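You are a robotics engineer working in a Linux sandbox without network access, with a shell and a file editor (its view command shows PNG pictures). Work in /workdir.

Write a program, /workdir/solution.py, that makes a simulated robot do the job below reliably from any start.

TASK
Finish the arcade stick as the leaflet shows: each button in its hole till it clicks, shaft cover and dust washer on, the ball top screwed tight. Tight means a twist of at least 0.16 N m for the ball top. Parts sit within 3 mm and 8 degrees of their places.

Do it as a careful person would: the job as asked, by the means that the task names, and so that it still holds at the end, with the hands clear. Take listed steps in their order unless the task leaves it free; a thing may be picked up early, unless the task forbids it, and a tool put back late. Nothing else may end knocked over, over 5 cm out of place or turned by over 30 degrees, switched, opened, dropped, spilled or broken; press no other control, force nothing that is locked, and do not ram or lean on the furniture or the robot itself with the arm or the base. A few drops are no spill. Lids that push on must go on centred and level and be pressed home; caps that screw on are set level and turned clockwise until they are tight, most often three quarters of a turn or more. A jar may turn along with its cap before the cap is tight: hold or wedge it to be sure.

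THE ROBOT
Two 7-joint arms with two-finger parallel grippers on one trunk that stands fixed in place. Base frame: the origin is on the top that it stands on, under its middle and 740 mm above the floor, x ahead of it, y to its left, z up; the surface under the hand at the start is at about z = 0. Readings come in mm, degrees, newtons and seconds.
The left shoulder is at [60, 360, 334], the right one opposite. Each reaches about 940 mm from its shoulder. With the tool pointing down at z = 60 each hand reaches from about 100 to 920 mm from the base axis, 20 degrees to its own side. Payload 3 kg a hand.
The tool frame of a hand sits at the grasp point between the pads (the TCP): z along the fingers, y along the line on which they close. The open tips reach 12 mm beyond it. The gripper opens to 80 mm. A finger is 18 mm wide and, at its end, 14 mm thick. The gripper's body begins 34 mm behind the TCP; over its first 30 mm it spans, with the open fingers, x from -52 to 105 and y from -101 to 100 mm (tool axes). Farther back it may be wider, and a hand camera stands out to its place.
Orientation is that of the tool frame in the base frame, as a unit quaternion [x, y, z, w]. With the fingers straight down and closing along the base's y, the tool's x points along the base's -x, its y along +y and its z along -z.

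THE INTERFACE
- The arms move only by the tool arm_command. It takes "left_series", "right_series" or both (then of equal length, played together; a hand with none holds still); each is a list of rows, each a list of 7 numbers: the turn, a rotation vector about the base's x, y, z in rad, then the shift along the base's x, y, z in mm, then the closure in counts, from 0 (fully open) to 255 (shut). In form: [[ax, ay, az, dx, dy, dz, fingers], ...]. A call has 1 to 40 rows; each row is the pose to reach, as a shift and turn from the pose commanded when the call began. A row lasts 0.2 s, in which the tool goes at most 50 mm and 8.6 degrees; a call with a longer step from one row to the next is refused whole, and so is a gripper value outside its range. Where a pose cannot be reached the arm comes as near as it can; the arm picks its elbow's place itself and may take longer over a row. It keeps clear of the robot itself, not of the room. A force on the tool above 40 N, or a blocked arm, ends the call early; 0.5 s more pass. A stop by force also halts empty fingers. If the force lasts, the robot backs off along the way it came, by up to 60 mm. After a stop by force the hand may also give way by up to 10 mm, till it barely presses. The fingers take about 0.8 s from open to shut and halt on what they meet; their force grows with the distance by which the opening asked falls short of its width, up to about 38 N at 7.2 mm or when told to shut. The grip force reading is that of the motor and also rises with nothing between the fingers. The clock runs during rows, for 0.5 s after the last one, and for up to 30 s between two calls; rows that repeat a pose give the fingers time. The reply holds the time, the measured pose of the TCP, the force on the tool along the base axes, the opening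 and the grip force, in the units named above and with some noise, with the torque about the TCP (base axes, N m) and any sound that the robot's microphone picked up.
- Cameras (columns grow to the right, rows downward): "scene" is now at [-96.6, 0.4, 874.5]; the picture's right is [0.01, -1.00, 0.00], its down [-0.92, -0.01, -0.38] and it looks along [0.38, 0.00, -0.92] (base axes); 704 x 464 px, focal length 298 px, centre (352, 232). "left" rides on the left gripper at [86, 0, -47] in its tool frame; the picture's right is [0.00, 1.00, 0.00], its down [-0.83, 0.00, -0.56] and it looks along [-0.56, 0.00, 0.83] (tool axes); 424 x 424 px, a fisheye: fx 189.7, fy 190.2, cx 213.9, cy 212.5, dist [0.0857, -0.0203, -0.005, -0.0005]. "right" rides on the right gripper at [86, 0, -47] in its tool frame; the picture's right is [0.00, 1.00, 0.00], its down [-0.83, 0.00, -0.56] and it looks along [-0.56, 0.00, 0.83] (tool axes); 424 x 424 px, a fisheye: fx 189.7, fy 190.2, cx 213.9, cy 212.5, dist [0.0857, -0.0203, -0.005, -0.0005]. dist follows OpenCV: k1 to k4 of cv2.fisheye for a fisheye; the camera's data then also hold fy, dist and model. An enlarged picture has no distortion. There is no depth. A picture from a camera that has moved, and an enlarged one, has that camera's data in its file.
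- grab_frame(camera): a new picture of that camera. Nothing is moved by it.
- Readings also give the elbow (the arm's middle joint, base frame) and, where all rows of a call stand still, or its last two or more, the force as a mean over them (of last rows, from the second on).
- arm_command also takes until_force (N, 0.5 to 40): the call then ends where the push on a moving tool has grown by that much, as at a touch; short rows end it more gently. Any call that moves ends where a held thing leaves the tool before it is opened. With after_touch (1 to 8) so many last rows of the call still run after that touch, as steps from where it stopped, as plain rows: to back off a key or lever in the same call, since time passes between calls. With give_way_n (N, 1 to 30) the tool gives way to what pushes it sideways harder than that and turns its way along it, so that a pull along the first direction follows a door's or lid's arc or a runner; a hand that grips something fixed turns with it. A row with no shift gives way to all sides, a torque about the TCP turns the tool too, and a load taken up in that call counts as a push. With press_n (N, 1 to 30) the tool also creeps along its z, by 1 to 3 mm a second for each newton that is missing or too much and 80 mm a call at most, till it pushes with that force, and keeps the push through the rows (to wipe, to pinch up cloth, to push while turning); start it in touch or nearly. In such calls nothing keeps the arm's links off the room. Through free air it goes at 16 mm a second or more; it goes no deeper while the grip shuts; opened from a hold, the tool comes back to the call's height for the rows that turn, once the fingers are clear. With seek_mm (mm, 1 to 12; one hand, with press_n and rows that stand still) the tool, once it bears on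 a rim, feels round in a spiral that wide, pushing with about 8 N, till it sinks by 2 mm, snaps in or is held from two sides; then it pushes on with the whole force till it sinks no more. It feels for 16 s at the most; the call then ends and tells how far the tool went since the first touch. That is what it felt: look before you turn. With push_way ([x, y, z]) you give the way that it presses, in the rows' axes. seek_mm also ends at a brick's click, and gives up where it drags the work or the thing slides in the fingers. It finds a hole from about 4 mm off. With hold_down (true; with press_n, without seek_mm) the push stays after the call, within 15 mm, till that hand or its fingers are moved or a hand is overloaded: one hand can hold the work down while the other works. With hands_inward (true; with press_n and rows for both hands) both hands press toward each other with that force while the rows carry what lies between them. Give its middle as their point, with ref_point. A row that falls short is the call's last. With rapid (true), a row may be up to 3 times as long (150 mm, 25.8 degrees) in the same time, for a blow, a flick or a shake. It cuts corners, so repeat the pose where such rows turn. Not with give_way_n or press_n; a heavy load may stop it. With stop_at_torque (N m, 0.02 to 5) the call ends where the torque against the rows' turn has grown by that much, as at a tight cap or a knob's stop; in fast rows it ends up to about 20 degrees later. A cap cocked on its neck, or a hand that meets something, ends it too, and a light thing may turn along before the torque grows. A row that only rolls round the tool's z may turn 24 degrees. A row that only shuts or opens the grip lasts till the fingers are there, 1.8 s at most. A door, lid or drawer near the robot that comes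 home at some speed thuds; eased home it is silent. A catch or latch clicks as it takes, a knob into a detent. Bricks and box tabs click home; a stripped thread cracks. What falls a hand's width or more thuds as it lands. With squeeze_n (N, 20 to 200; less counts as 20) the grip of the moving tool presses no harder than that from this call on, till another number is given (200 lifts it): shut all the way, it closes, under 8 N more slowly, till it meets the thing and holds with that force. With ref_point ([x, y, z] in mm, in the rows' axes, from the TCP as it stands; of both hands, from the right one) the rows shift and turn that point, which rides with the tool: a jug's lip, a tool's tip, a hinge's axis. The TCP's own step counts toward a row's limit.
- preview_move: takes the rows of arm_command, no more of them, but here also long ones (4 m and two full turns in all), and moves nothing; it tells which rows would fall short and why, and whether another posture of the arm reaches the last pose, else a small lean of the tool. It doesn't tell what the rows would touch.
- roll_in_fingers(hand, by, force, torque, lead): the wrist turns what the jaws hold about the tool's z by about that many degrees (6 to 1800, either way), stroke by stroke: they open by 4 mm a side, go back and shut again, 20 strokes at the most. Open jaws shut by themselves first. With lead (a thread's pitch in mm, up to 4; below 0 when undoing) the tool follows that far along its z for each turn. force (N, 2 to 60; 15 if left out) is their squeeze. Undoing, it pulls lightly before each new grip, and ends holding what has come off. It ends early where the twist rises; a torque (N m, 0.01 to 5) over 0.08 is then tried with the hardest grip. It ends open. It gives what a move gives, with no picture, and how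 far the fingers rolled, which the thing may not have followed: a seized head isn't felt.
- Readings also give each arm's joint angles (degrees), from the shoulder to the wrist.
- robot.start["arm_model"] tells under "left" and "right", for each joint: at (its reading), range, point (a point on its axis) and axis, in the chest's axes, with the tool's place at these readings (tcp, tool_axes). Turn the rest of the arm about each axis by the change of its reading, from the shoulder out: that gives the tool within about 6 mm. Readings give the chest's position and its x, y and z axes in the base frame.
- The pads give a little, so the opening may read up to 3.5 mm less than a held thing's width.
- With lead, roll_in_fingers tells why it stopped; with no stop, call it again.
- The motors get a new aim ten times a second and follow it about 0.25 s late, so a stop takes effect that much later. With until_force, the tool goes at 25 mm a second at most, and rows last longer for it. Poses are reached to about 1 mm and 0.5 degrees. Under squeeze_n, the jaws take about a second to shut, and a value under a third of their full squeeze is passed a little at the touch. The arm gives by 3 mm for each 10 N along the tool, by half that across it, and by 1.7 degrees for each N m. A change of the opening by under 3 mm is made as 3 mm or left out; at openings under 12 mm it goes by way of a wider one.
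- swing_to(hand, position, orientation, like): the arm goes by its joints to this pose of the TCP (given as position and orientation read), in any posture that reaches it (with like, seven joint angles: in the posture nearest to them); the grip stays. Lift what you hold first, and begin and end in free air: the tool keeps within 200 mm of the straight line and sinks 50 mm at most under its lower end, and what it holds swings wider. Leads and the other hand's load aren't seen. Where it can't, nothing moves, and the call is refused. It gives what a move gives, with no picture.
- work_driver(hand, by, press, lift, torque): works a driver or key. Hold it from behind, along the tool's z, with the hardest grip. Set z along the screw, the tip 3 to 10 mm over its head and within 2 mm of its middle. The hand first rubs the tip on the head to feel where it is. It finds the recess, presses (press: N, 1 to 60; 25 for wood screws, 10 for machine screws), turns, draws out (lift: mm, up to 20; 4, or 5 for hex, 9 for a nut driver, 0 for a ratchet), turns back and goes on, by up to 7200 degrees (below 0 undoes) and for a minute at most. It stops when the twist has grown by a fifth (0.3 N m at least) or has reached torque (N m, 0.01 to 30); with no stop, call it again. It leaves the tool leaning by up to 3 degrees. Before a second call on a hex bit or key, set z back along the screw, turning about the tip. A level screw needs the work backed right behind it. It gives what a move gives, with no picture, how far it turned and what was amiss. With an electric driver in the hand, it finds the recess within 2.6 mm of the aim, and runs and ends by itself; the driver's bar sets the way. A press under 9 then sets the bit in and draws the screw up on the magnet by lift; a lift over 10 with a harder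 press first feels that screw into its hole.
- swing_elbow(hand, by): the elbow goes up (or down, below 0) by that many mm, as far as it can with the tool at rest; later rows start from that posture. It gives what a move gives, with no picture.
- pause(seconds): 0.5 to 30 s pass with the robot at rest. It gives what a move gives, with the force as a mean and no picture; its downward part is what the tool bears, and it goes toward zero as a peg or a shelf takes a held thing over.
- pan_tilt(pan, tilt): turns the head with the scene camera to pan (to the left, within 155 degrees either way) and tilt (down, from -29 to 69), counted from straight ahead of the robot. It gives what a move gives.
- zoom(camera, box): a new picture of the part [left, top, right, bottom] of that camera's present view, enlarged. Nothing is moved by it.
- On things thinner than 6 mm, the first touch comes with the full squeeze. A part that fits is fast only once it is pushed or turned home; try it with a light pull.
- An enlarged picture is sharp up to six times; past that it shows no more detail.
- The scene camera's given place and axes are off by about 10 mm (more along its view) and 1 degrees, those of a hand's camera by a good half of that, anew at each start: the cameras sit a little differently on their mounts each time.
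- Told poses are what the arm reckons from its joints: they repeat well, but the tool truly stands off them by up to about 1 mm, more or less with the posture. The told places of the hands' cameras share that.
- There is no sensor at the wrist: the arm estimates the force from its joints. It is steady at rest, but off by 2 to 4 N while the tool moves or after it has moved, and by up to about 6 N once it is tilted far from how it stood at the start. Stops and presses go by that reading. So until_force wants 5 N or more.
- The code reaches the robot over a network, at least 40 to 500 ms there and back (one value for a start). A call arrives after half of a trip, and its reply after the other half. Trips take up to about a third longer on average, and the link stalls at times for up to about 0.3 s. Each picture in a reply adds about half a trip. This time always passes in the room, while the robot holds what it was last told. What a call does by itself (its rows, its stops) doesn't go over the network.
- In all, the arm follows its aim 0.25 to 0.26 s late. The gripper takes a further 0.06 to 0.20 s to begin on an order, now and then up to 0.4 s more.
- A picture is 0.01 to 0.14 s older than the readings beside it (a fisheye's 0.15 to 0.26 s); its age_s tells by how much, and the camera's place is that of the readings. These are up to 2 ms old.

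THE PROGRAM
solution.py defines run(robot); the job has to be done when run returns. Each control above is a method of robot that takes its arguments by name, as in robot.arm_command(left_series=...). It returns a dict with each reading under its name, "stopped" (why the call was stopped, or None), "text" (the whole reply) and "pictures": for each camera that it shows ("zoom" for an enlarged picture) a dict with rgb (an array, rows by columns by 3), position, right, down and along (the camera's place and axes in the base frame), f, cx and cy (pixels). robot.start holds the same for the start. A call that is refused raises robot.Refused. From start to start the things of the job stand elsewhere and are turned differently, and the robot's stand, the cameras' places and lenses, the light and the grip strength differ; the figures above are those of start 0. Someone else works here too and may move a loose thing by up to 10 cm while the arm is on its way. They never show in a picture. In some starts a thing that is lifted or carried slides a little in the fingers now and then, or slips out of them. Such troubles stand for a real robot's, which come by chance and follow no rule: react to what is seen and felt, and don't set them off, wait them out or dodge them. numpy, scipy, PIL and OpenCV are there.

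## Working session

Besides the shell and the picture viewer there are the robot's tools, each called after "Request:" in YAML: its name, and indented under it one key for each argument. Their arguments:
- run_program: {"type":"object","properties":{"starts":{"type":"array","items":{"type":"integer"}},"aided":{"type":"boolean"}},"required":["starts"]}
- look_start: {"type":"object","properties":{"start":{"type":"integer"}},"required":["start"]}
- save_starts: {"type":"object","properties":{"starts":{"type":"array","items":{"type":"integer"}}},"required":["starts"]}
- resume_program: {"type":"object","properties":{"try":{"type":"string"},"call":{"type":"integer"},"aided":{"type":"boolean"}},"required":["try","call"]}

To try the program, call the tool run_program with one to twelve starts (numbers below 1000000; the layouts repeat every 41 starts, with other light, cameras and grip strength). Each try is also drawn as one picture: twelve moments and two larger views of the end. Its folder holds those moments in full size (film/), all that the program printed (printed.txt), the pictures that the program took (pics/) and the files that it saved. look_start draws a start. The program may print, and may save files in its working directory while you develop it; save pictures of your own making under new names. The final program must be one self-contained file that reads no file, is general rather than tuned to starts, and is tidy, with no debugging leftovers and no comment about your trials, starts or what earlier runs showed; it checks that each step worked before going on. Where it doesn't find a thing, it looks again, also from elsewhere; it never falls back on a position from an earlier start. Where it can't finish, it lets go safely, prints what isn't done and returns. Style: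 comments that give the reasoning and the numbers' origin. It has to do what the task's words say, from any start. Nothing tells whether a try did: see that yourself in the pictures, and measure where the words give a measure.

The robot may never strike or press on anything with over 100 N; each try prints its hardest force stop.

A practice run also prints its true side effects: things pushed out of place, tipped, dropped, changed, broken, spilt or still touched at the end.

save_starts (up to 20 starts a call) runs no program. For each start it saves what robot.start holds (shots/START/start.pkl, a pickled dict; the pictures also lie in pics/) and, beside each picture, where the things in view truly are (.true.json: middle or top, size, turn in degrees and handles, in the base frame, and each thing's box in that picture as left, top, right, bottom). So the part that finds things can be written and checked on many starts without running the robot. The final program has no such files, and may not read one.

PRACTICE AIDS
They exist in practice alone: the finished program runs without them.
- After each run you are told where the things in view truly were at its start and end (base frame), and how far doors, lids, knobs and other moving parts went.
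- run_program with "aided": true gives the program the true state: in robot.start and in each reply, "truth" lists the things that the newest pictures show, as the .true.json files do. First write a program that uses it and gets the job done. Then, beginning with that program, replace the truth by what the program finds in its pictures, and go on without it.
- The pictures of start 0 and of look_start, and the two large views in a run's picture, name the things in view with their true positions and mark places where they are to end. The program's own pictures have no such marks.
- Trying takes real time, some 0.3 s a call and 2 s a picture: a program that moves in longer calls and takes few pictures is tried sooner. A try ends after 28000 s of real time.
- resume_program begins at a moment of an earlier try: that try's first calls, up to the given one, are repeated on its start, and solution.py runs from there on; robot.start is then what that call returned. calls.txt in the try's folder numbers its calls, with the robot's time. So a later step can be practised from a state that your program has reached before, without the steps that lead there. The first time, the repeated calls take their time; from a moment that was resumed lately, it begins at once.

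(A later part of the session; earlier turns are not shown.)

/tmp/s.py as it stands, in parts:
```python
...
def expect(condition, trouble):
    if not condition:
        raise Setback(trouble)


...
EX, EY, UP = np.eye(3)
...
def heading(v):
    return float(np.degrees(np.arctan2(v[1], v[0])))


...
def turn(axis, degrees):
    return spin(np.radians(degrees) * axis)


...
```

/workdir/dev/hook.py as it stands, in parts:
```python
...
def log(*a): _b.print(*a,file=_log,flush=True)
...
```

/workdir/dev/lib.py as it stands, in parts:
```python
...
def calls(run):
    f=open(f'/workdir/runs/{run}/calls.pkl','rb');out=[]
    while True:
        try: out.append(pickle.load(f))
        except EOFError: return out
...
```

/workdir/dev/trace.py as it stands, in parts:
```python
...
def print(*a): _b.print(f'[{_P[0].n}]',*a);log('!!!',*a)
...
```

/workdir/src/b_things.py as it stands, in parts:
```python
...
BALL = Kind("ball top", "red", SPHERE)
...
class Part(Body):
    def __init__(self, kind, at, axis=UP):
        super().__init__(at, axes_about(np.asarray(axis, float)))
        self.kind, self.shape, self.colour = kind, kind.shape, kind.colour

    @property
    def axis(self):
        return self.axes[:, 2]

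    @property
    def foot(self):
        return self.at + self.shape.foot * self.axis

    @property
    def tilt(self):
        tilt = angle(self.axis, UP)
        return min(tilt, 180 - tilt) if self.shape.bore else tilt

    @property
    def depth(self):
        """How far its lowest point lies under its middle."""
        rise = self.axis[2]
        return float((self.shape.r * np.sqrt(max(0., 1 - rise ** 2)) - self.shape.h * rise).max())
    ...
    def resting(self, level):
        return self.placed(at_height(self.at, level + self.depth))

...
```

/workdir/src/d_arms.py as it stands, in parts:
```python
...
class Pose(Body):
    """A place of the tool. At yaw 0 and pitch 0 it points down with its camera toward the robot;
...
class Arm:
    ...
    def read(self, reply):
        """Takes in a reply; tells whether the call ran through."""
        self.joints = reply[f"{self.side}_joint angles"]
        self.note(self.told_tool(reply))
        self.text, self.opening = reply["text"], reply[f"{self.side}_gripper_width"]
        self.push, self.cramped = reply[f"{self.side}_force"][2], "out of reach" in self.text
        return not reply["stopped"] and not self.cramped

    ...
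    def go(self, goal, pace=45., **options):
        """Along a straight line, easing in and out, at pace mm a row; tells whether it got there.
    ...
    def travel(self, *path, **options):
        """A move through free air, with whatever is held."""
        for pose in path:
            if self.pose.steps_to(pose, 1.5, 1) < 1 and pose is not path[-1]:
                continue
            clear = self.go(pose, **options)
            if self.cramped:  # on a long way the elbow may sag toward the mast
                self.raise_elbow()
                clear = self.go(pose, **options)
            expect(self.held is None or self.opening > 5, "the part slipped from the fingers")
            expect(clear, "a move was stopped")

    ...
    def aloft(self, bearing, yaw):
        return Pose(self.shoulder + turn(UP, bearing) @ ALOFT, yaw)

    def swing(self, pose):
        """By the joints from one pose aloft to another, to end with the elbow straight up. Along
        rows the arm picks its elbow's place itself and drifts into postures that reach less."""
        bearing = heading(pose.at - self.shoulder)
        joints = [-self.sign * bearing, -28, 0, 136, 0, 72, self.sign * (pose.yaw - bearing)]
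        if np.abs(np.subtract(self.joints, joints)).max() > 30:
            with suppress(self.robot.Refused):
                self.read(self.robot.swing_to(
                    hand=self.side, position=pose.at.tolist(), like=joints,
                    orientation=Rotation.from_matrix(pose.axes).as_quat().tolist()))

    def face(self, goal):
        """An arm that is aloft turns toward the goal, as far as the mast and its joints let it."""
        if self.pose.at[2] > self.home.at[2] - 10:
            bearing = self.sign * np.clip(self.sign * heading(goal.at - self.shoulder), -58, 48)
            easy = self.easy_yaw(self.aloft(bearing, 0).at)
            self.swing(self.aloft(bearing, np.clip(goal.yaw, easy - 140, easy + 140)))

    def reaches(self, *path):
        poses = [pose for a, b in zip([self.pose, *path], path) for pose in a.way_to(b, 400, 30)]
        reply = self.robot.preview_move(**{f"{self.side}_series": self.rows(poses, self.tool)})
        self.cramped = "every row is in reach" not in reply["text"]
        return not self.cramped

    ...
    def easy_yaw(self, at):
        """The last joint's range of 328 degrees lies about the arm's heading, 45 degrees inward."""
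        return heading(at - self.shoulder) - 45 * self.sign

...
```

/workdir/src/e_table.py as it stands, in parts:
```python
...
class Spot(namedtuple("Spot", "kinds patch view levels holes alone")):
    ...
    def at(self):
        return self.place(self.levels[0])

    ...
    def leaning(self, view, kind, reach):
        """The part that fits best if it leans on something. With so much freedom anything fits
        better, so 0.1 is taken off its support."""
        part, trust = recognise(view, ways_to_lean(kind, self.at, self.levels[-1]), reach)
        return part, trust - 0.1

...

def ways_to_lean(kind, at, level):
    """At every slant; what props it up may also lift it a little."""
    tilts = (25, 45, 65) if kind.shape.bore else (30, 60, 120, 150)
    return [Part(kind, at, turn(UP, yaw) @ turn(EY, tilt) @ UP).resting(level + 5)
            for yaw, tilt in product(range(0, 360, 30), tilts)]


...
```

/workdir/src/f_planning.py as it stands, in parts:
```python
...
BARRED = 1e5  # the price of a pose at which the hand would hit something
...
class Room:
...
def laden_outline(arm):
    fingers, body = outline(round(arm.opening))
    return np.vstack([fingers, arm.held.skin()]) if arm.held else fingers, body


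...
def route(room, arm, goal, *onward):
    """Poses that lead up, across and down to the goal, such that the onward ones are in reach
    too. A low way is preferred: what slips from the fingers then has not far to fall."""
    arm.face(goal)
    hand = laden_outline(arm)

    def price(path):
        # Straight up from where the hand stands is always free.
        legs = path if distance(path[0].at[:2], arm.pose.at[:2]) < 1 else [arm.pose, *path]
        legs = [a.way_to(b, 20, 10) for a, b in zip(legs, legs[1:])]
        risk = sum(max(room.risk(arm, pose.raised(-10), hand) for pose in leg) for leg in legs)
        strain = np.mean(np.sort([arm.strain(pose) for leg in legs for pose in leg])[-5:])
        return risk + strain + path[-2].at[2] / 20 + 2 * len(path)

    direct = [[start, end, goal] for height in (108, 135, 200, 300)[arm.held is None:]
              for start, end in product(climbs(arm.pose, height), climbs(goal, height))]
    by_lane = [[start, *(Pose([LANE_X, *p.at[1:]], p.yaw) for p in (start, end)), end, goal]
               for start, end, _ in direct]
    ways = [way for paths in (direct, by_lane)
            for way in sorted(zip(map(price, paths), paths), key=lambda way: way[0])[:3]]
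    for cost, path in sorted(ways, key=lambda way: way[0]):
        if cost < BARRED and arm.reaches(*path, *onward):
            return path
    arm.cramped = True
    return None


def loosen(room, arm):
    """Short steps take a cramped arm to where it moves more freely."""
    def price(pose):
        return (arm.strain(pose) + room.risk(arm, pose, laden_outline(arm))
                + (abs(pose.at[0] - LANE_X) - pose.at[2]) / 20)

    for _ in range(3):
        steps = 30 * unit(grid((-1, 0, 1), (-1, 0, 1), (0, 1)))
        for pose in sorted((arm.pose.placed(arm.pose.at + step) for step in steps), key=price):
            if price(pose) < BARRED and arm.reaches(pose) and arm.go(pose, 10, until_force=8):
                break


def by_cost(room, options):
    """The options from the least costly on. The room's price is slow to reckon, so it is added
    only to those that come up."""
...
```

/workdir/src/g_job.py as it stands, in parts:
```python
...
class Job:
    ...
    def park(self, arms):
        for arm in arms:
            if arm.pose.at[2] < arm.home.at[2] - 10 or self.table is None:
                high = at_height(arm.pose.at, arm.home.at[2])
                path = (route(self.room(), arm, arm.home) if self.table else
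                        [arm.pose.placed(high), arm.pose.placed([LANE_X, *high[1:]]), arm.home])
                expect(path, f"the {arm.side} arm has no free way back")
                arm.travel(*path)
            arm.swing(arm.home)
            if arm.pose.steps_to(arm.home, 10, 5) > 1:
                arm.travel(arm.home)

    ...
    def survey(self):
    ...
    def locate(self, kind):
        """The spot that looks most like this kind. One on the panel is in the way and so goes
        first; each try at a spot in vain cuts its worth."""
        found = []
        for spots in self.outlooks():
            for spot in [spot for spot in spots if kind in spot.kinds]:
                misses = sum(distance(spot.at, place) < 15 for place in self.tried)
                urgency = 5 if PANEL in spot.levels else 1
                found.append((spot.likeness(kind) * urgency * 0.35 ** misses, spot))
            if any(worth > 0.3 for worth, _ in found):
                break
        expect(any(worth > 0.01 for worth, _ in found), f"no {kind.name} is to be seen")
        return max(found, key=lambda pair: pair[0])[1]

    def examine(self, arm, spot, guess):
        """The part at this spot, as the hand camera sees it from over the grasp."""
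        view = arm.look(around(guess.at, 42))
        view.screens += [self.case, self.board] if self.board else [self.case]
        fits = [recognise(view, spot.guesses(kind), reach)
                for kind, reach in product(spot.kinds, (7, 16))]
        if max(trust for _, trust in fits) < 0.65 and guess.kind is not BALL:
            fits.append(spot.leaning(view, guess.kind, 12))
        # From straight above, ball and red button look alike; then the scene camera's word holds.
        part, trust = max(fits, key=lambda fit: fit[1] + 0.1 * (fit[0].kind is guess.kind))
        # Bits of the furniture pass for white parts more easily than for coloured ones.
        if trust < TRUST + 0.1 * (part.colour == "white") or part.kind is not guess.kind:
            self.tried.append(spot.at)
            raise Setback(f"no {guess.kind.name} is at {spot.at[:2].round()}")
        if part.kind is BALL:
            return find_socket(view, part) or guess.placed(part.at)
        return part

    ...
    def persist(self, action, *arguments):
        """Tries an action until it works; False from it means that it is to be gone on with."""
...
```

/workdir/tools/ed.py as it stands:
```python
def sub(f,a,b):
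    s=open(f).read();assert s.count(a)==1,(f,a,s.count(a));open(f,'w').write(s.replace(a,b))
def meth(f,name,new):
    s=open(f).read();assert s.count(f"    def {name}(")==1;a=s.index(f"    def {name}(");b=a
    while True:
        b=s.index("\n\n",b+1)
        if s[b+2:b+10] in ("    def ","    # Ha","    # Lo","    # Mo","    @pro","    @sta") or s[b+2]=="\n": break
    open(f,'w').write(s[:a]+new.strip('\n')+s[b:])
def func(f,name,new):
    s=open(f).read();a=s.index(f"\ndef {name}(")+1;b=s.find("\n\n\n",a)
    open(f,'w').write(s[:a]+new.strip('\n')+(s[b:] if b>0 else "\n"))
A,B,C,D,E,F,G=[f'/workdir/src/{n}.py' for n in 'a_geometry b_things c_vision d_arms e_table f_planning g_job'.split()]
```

```bash
cd /workdir; cat > /tmp/e1.py <<'EOF'
exec(open('/workdir/tools/ed.py').read())
func(E,'ways_to_lean','''
def ways_to_lean(kind, at, level):
    """Cover or washer at every slant; what props it up may also lift it a little."""
    return [Part(kind, at, turn(UP, yaw) @ turn(EY, tilt) @ UP).resting(level + 5)
            for yaw, tilt in product(range(0, 360, 30), (25, 45, 65))]
''')
sub(G,"if max(trust for _, trust in fits) < 0.65 and guess.kind is not BALL:","if max(trust for _, trust in fits) < 0.65 and guess.shape.bore:")
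sub(G,'''        expect(any(worth > 0.01 for worth, _ in found), f"no {kind.name} is to be seen")
''','''        self.park(self.arms)  # a search leaves them in postures that reach less
        expect(any(worth > 0.01 for worth, _ in found), f"no {kind.name} is to be seen")
''')
sub(D,'''            expect(self.held is None or self.opening > 5, "the part slipped from the fingers")
''','''            expect(self.held is None or (self.opening > 5 and "left the tool" not in self.text),
                   "the part slipped from the fingers")
''')
sub(D,'''    def face(self, goal):
        """An arm that is aloft turns toward the goal, as far as the mast and its joints let it."""
        if self.pose.at[2] > self.home.at[2] - 10:
            bearing = self.sign * np.clip(self.sign * heading(goal.at - self.shoulder), -58, 48)
            easy = self.easy_yaw(self.aloft(bearing, 0).at)
            self.swing(self.aloft(bearing, np.clip(goal.yaw, easy - 140, easy + 140)))
''','''    @property
    def is_aloft(self):
        return self.pose.at[2] > self.home.at[2] - 10

    def face(self, goal):
        """Swings aloft toward the goal, as far as the mast and the joints let it."""
        bearing = self.sign * np.clip(self.sign * heading(goal.at - self.shoulder), -58, 48)
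        easy = self.easy_yaw(self.aloft(bearing, 0).at)
        self.swing(self.aloft(bearing, np.clip(goal.yaw, easy - 140, easy + 140)))
''')
sub(F,'''    arm.face(goal)
    hand = laden_outline(arm)
''','''    if arm.is_aloft:
        arm.face(goal)
    hand = laden_outline(arm)
''')
sub(G,"if arm.pose.at[2] < arm.home.at[2] - 10 or self.table is None:","if not arm.is_aloft or self.table is None:")
sub(F,'''            if price(pose) < BARRED and arm.reaches(pose) and arm.go(pose, 10, until_force=8):
                break
''','''            if price(pose) < BARRED and arm.reaches(pose) and arm.go(pose, 10, until_force=8):
                break
    # A swing may sink by 50 mm; from this height it still passes over the case and the rack.
    if arm.pose.at[2] > 250 and arm.held is None:
        arm.face(Pose(arm.pose.at, arm.easy_yaw(arm.pose.at)))
''')
sub(F,'"""Short steps take a cramped arm to where it moves more freely."""','"""Short steps take a cramped arm to where it moves more freely, and a swing unwinds it."""')
sub(D,'"""By the joints from one pose aloft to another, to end with the elbow straight up. Along\n        rows the arm picks its elbow\'s place itself and drifts into postures that reach less."""','"""By the joints to a pose aloft, to end with the elbow straight up. Along rows the arm\n        picks its elbow\'s place itself and drifts into postures that reach less."""')
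EOF
python3 /tmp/e1.py; grep -h "left the tool" runs/04[12]*/log.txt | cut -c1-400 | head -8; grep -c "" runs/042_start95/calls.txt; grep -n "a move was stopped" -B4 runs/042_start95/log.txt | cut -c1-330
```

```text
  [110] 184.5s arm r 7  at [156.1, 38.7, 107.8] f [0.7, 0.5, -1.2] tz -0.15 w 0.0 stopped in row 7 (right hand): the held thing left the tool; the commanded pose is now the measured one
  [80] 143.3s arm l 5  at [335.6, -296.0, 89.6] f [0.0, -0.9, -0.7] tz 0.05 w 0.0 stopped in row 5 (left hand): the held thing left the tool; the commanded pose is now the measured one
  [132] 263.3s arm r 4  at [449.1, -403.3, 49.9] f [0.5, -3.2, 0.6] tz -0.55 w 0.0 stopped in row 4 (right hand): the held thing left the tool; the commanded pose is now the measured one
  [185] 348.2s arm l 5  at [125.9, -108.3, 89.9] f [3.3, 0.9, -0.2] tz 0.02 w 0.0 stopped in row 5 (left hand): the held thing left the tool; the commanded pose is now the measured one
  [209] 391.2s arm l 6  at [145.3, -187.6, 192.0] f [0.7, -0.1, -1.8] tz 0.08 w 0.0 heard: thud | stopped in row 5 (left hand): the held thing left the tool; the commanded pose is now the measured one
  [67] 117.5s arm r 5  at [443.1, -292.7, 90.0] f [0.3, -1.3, -3.8] tz -0.16 w 0.0 stopped in row 5 (right hand): the held thing left the tool; the commanded pose is now the measured one
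  [219] 408.1s arm l 5  at [167.0, -155.9, 83.8] f [0.5, -0.6, -1.4] tz 0.06 w 0.0 stopped in row 4 (left hand): the held thing left the tool; the commanded pose is now the measured one
  [348] 601.5s arm r 5  at [332.0, 275.0, 89.6] f [0.5, -0.5, 0.7] tz 0.13 w 24.4 stopped in row 4 (right hand): the held thing left the tool; the commanded pose is now the measured one
1655
453-  [345] 597.2s arm r 10 {'until_force': 8} at [332.1, 275.9, 30.8] f [0.8, -1.6, 0.5] tz 0.07 w 47.2 
454-  [346] 598.6s arm r 1 {'squeeze_n': 20} at [332.0, 275.9, 30.7] f [0.9, -1.5, 0.6] tz 0.06 w 36.2 
455-  [347] 600.1s arm r 4  at [331.9, 276.2, 55.6] f [0.7, -2.4, -0.5] tz 0.07 w 36.2 
456-  [348] 601.5s arm r 5  at [332.0, 275.0, 89.6] f [0.5, -0.5, 0.7] tz 0.13 w 24.4 stopped in row 4 (right hand): the held thing left the tool; the commanded pose is now the measured one
457:!!! Setback: a move was stopped
--
1215-  [956] 1638.8s arm l 8  at [497.6, 193.9, 299.4] f [3.7, 2.3, -0.2] tz -0.31 w 47.9 
1216-  [957] 1639.9s arm l 34  at [495.8, 202.4, 300.6] f [2.2, 2.8, 0.3] tz -0.31 w 47.9 left hand out of reach, approached as far as the arm can: row 2 (row 2: joint 3, 5 at its end (1 is at the shoulder); short by 8.0 mm and 4.0 degrees)
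1217-  [958] 1640.8s swi l 0 {'hand': 'left', 'by': 300} at [495.9, 202.2, 300.5] f [3.1, 2.5, 0.3] tz -0.29 w 47.9 left hand out of reach, approached as far as the arm can: row 1
1218-  [959] 1641.7s arm l 34  at [495.9, 205.1, 300.3] f [1.9, 2.2, -1.0] tz -0.27 w 47.9 left hand out of reach, approached as far as the arm can: row 1 (row 1: joint 3, 5 at its end (1 is at the shoulder); short by 3.0 mm and 2.0 degrees)
1219:!!! Setback: a move was stopped
```

```bash
cd /workdir; cat dev/lib.py | head -60; python3 - <<'EOF'
exec(open('/workdir/dev/lib.py').read())
C=calls('042_start95')
for n in (959,975,1000):
    name,kw,r=C[n]
    print(n,name,{k:r.get(k) for k in('left_position','left_orientation','left_joint angles','left_elbow')})
EOF
```

```text
import glob,pickle,sys,numpy as np,cv2
from PIL import Image
np.set_printoptions(precision=2,suppress=True,linewidth=200)
exec(''.join(open(f).read() for f in sorted(glob.glob('/workdir/src/*.py'))))
def mkview(p,corr=None,screens=()):
    axes=np.column_stack([p['right'],p['down'],p['along']]);u,_,vt=np.linalg.svd(axes);axes=u@vt
    return View(cv2.GaussianBlur(p['rgb'].astype(np.float32),(0,0),0.7),p['position'],axes,p['f'],(p['cx'],p['cy']),screens)
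def overlay(view,bodies,scale=1,reach=1.5,screens=(),text='',gain=1.0,crop=None):
    im=cv2.resize(np.clip(view.rgb*gain,0,255).astype(np.uint8),None,fx=scale,fy=scale,interpolation=cv2.INTER_CUBIC)
    allp=[]
    for b in bodies:
        pts,n,off,sure=trace(view,b,reach,screens)
        for p,q,s in zip(view.pixels(pts)*scale,view.pixels(pts+n*off[:,None])*scale,sure):
            cv2.circle(im,(int(p[0]),int(p[1])),1,(0,255,255) if s>.5 else (255,0,255),-1)
            if s>.5: cv2.line(im,(int(p[0]),int(p[1])),(int(q[0]),int(q[1])),(255,255,255),1)
        allp.append(view.pixels(pts)*scale)
    if crop:
        a=np.vstack(allp+[view.pixels(bodies[0].at)[None]*scale]);c=(a.min(0)+a.max(0))/2;h=max(40,(a.max(0)-a.min(0)).max()*.65)
        im=cv2.resize(cv2.getRectSubPix(im,(int(2*h),int(2*h)),(float(c[0]),float(c[1]))),(crop,crop),interpolation=cv2.INTER_AREA)
    for k,t in enumerate(text.split('\n')): cv2.putText(im,t,(3,12+13*k),0,.4,(255,255,0))
    return im
def tile(ims,cols,out='/workdir/pics/a.png'):
    H=max(i.shape[0] for i in ims);W=max(i.shape[1] for i in ims)
    m=np.zeros((H*((len(ims)+cols-1)//cols),W*cols,3),np.uint8)
    for k,i in enumerate(ims): m[H*(k//cols):H*(k//cols)+i.shape[0],W*(k%cols):W*(k%cols)+i.shape[1]]=i
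    Image.fromarray(m).save(out)
def calls(run):
    f=open(f'/workdir/runs/{run}/calls.pkl','rb');out=[]
    while True:
        try: out.append(pickle.load(f))
        except EOFError: return out
KINDS={k.name:k for k in(RED,YELLOW,BLUE,GREEN,ORANGE,COVER,WASHER,BALL)}
def views(run):
    f=open(f'/workdir/runs/{run}/views.pkl','rb');out={}
    while True:
        try: d=pickle.load(f)
        except EOFError: return out
        tool=Body(*d['tool'][1:3]);d['tool']=tool
        d['case']=Case(d['case'][1],heading(d['case'][2][:,0]),STEPS[:d['done']])
        d['view']=View(d['rgb'].astype(np.float32),d['at'],d['axes'],d['f'],d['c'],[b.carried_by(tool) for b in finger_boxes(d['opening'])+HAND_BOXES[:1]]);out[d['n']]=d
959 arm_command {'left_position': [495.9, 205.1, 300.3], 'left_orientation': [0.929, -0.211, 0.295, 0.075], 'left_joint angles': [-148.1, 6.4, 162.2, 129.4, -164.7, -22.7, -24.4], 'left_elbow': [110.0, 359.1, 657.0]}
975 preview_move {'left_position': None, 'left_orientation': None, 'left_joint angles': None, 'left_elbow': None}
1000 preview_move {'left_position': None, 'left_orientation': None, 'left_joint angles': None, 'left_elbow': None}
```

```bash
cd /workdir; cat > dev/x11.py <<'EOF'
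# escape from a jammed posture
def main(job):
    job.survey();a=job.arms[0]
    a.read(job.robot.swing_to(hand='left',position=[495.9,205.1,300.3],orientation=[0.929,-0.211,0.295,0.075],like=[-148.1,6.4,162.2,129.4,-164.7,-22.7,-24.4]))
    log('JAM',a.joints,a.pose.at,a.pose.yaw,a.pose.pitch)
    job.persist(job.park,job.arms)
    log('END',a.joints,a.pose.at,a.pose.yaw,a.pose.pitch)
EOF
dev/build.sh dev/hook.py dev/trace.py dev/x11.py; cat dev/build.sh
```

```text
1919 solution.py
#!/bin/bash
# usage: build.sh [extra files...]  -> solution.py = src + extras
cd /workdir; cat src/*.py "$@" > solution.py; python3 -m py_compile solution.py && wc -l solution.py
```

Request:
run_program:
  starts: [95]
  aided: true

```text
start 95: the program ran to its end; ended at 44 s after 42 calls; force stops 0; side effects: none; picture: runs/043_start95/film.png
truly, at the start (base frame, mm): arcade stick case middle [320.0, 35.0, 45.0], turned -90.0 degrees; shaft cover middle [447.0, -81.0, 14.0], turned 159.0 degrees; dust washer middle [333.0, 276.0, 23.0], turned -92.0 degrees; large blue button middle [185.0, -213.0, 14.0], turned 33.0 degrees; large yellow button middle [216.0, 260.0, 14.0], turned -169.0 degrees; large red button middle [271.0, -192.0, 14.0], turned 110.0 degrees; large green button middle [278.0, -267.0, 14.0], turned 77.0 degrees; large red button middle [151.0, -41.0, 14.0], turned 66.0 degrees; large blue button middle [400.0, -185.0, 14.0], turned -2.0 degrees; small orange button middle [120.0, 29.0, 14.0], turned 110.0 degrees; ball top middle [474.0, 241.0, 16.0], turned -115.0 degrees; arcade stick leaflet middle [606.0, -15.0, 133.0], turned -87.0 degrees; hard drive middle [408.0, 367.0, 54.0], turned -90.0 degrees; hard drive middle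 [408.0, 405.0, 54.0], turned -90.0 degrees; antenna middle [334.0, 361.0, 47.0], turned -90.0 degrees; hard drive middle [408.0, 443.0, 54.0], turned -90.0 degrees
truly, at the end (base frame, mm): arcade stick case middle [320.0, 35.0, 45.0], turned -90.0 degrees; shaft cover middle [447.0, -81.0, 14.0], turned 159.0 degrees; dust washer middle [333.0, 276.0, 23.0], turned -92.0 degrees; large blue button middle [185.0, -213.0, 14.0], turned 33.0 degrees; large yellow button middle [216.0, 260.0, 14.0], turned -169.0 degrees; large red button middle [271.0, -192.0, 14.0], turned 110.0 degrees; large green button middle [278.0, -267.0, 14.0], turned 77.0 degrees; large red button middle [151.0, -41.0, 14.0], turned 66.0 degrees; large blue button middle [400.0, -185.0, 14.0], turned -2.0 degrees; small orange button middle [120.0, 29.0, 14.0], turned 110.0 degrees; ball top middle [474.0, 241.0, 16.0], turned -115.0 degrees; server frame middle [320.0, 685.0, 25.0], turned -90.0 degrees; hard drive middle [408.0, 481.0, 54.0], turned -90.0 degrees; thumb nut middle [334.0, 481.0, 26.0], turned -90.0 degrees; drive spacer middle [465.0, 685.0, 10.0], turned -90.0 degrees; hard drive middle [408.0, 443.0, 54.0], turned -90.0 degrees
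[16] Setback: the left arm has no free way back
```

```bash
cd /workdir; cut -c1-260 runs/043_start95/log.txt
```

```text
  [1] 1.6s arm l 5  at [440.1, 284.2, 399.7] f [-0.1, -0.2, 0.4] tz -0.05 w 80.0 
  [2] 2.9s arm l 3  at [420.3, 284.4, 399.7] f [0.9, 1.0, -1.2] tz 0.02 w 80.0 
  [3] 5.9s arm l 12  at [329.0, 659.7, 400.1] f [0.5, 0.1, -0.9] tz -0.16 w 80.0 
  [4] 7.7s swi l 0 {'hand': 'left', 'position': [329.6596343626199, 659.4873646673899, 400.0], 'like': [-48.0, -28, 0, 136, 0, 72, -28.0], 'orientation': [-0.17364817766693036, 0.9848077530122081, 0.0, 0.0]} at [330.0, 659.5, 400.0] f [0.7, -0.5, -1.0] tz -0.1
  [5] 9.3s arm r 5  at [607.9, -131.0, 399.6] f [0.3, 0.7, -0.2] tz 0.06 w 80.0 
  [6] 11.6s arm r 8  at [420.1, -130.4, 400.7] f [0.3, -1.2, -0.2] tz 0.09 w 80.0 
  [7] 15.2s arm r 15  at [329.6, -659.8, 400.1] f [-0.4, -1.0, 0.3] tz 0.09 w 80.0 
  [8] 17.3s swi r 0 {'hand': 'right', 'position': [329.6596343626199, -659.4873646673899, 400.0], 'like': [-48.0, -28, 0, 136, 0, 72, -28.0], 'orientation': [0.17364817766693036, 0.9848077530122081, 0.0, 0.0]} at [329.9, -659.8, 400.0] f [-0.6, -0.8, 0.8] tz 0
  [9] zoom {'camera': 'scene'}
SURVEY red(107,38) red(137,-30) red(252,-177) red(450,247) yel(197,264) gre(259,-250) blu(170,-199) blu(378,-169) dus(312,280) sha(460,406) sha(462,448) board [312.96 281.71   0.  ]
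  [10] 24.5s swi l 0 {'hand': 'left', 'position': [495.9, 205.1, 300.3], 'orientation': [0.929, -0.211, 0.295, 0.075], 'like': [-148.1, 6.4, 162.2, 129.4, -164.7, -22.7, -24.4]} at [495.8, 205.1, 300.1] f [2.2, 2.5, -0.9] tz -0.34 w 80.0 
JAM [-145.7, 6.4, 159.7, 129.4, -164.5, -22.7, -24.7] [495.8 205.1 300.1] -205.9328687411063 35.483674002140916
  [11] preview l left hand would fall short: row 2, 3, 4, 5, 6, 7, 8, 9, 10 (row 2: joint 3, 5 at its end (1 is at the shoulder); short by 61.0 mm and 29.0 degrees; an
  [12] preview l left hand would fall short: row 2, 3, 4, 5, 6, 7, 8, 9, 10 (row 2: joint 3, 5 at its end (1 is at the shoulder); short by 61.0 mm and 29.0 degrees; an
  [13] preview l left hand would fall short: row 2, 3, 4, 5, 6, 7, 8, 9, 10 (row 2: joint 3, 5 at its end (1 is at the shoulder); short by 61.0 mm and 29.0 degrees; an
  [14] preview l left hand would fall short: row 2, 3, 4, 5, 6, 7, 8, 9, 10, 11, 12, 13 (row 2: joint 3, 5 at its end (1 is at the shoulder); short by 39.0 mm and 18.0
  [15] preview l left hand would fall short: row 2, 3, 4, 5, 6, 7, 8, 9, 10, 11, 12, 13 (row 2: joint 3, 5 at its end (1 is at the shoulder); short by 39.0 mm and 18.0
  [16] preview l left hand would fall short: row 2, 3, 4, 5, 6, 7, 8, 9, 10, 11, 12, 13 (row 2: joint 3, 5 at its end (1 is at the shoulder); short by 39.0 mm and 18.0
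!!! Setback: the left arm has no free way back
  [17] preview l left hand would fall short: row 1 (row 1: joint 3, 5 at its end (1 is at the shoulder); short by 22.0 mm and 1.0 degrees; another posture of the arm r
  [18] preview l left hand would fall short: row 1 (row 1: joint 3, 5 at its end (1 is at the shoulder); short by 11.0 mm and 1.0 degrees; another posture of the arm r
  [19] preview l every row is in reach
  [20] 28.9s arm l 6 {'until_force': 8} at [518.3, 185.4, 299.3] f [2.3, 3.2, 1.1] tz -0.3 w 80.0 
  [21] preview l left hand would fall short: row 1 (row 1: joint 3, 5 at its end (1 is at the shoulder); short by 32.0 mm and 1.0 degrees; another posture of the arm r
  [22] preview l left hand would fall short: row 1 (row 1: joint 3, 5 at its end (1 is at the shoulder); short by 32.0 mm and 1.0 degrees; another posture of the arm r
  [23] preview l left hand would fall short: row 1 (row 1: joint 3, 5 at its end (1 is at the shoulder); short by 32.0 mm and 1.0 degrees; another posture of the arm r
  [24] preview l left hand would fall short: row 1 (row 1: joint 3, 5 at its end (1 is at the shoulder); short by 31.0 mm and 1.0 degrees; another posture of the arm r
  [25] preview l left hand would fall short: row 1 (row 1: joint 3, 5 at its end (1 is at the shoulder); short by 31.0 mm and 1.0 degrees; another posture of the arm r
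  [26] preview l left hand would fall short: row 1 (row 1: joint 3, 5 at its end (1 is at the shoulder); short by 31.0 mm and 1.0 degrees; another posture of the arm r
  [27] preview l left hand would fall short: row 1 (row 1: joint 3, 5 at its end (1 is at the shoulder); short by 31.0 mm and 1.0 degrees; another posture of the arm r
  [28] preview l every row is in reach
  [29] 31.5s arm l 3 {'until_force': 8} at [518.3, 185.4, 299.3] f [2.4, 3.1, 1.0] tz -0.3 w 80.0 
  [30] preview l left hand would fall short: row 1 (row 1: joint 3, 5 at its end (1 is at the shoulder); short by 32.0 mm and 1.0 degrees; another posture of the arm r
  [31] preview l left hand would fall short: row 1 (row 1: joint 3, 5 at its end (1 is at the shoulder); short by 32.0 mm and 1.0 degrees; another posture of the arm r
  [32] preview l left hand would fall short: row 1 (row 1: joint 3, 5 at its end (1 is at the shoulder); short by 32.0 mm and 1.0 degrees; another posture of the arm r
  [33] preview l left hand would fall short: row 1 (row 1: joint 3, 5 at its end (1 is at the shoulder); short by 32.0 mm and 1.0 degrees; another posture of the arm r
  [34] preview l left hand would fall short: row 1 (row 1: joint 3, 5 at its end (1 is at the shoulder); short by 32.0 mm and 1.0 degrees; another posture of the arm r
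  [35] preview l left hand would fall short: row 1 (row 1: joint 3, 5 at its end (1 is at the shoulder); short by 31.0 mm and 1.0 degrees; another posture of the arm r
  [36] preview l left hand would fall short: row 1 (row 1: joint 3, 5 at its end (1 is at the shoulder); short by 31.0 mm and 1.0 degrees; another posture of the arm r
  [37] preview l every row is in reach
  [38] 34.0s arm l 3 {'until_force': 8} at [518.3, 185.4, 299.3] f [2.6, 2.9, 0.8] tz -0.29 w 80.0 
  [39] 39.7s swi l 0 {'hand': 'left', 'position': [436.5959536334598, 216.52704886667667, 400.0], 'like': [20.855497786600093, -28, 0, 136, 0, 72, -45.0], 'orientation': [0.5435810221527666, 0.8393567015014257, 0.0, 0.0]} at [436.5, 216.5, 400.1] f [1.3, 0.1, 
LOOSENED left [436.5 216.5 400.1] [20.6, -27.9, 0.3, 136.6, -0.1, 71.4, -45.1]
  [40] 40.6s arm l 1  at [436.7, 216.7, 400.0] f [1.3, 0.2, -0.2] tz -0.12 w 80.0 
  [41] 41.4s arm r 1  at [329.7, -659.8, 400.1] f [0.0, -0.7, 0.3] tz 0.1 w 80.0 
  [42] 44.2s swi l 0 {'hand': 'left', 'position': [329.6596343626199, 659.4873646673899, 400.0], 'like': [-48.0, -28, 0, 136, 0, 72, -28.0], 'orientation': [-0.17364817766693036, 0.9848077530122081, 0.0, 0.0]} at [329.3, 659.3, 399.6] f [1.1, 0.5, -1.6] tz -0.
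END [-46.1, -28.0, -1.6, 136.7, -0.9, 71.3, -27.0] [329.3 659.3 399.6] 20.168701913537625 0.11288438561762275
CPU 2.442103414
```

View /workdir/runs/043_start95/film.png

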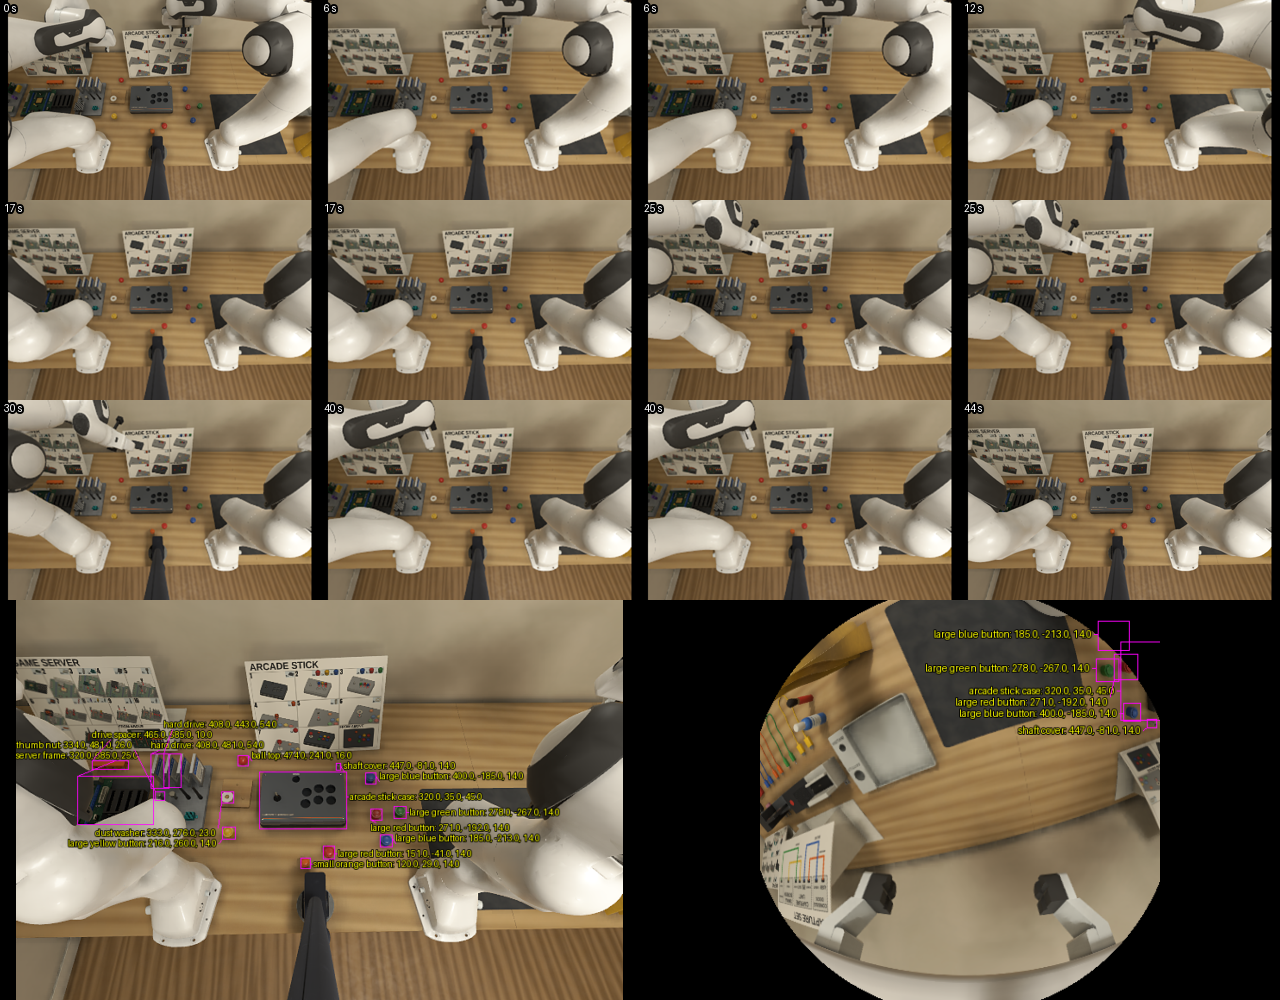

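```bash
cd /workdir; dev/build.sh dev/hook.py dev/trace.py
```

```text
1912 solution.py
```

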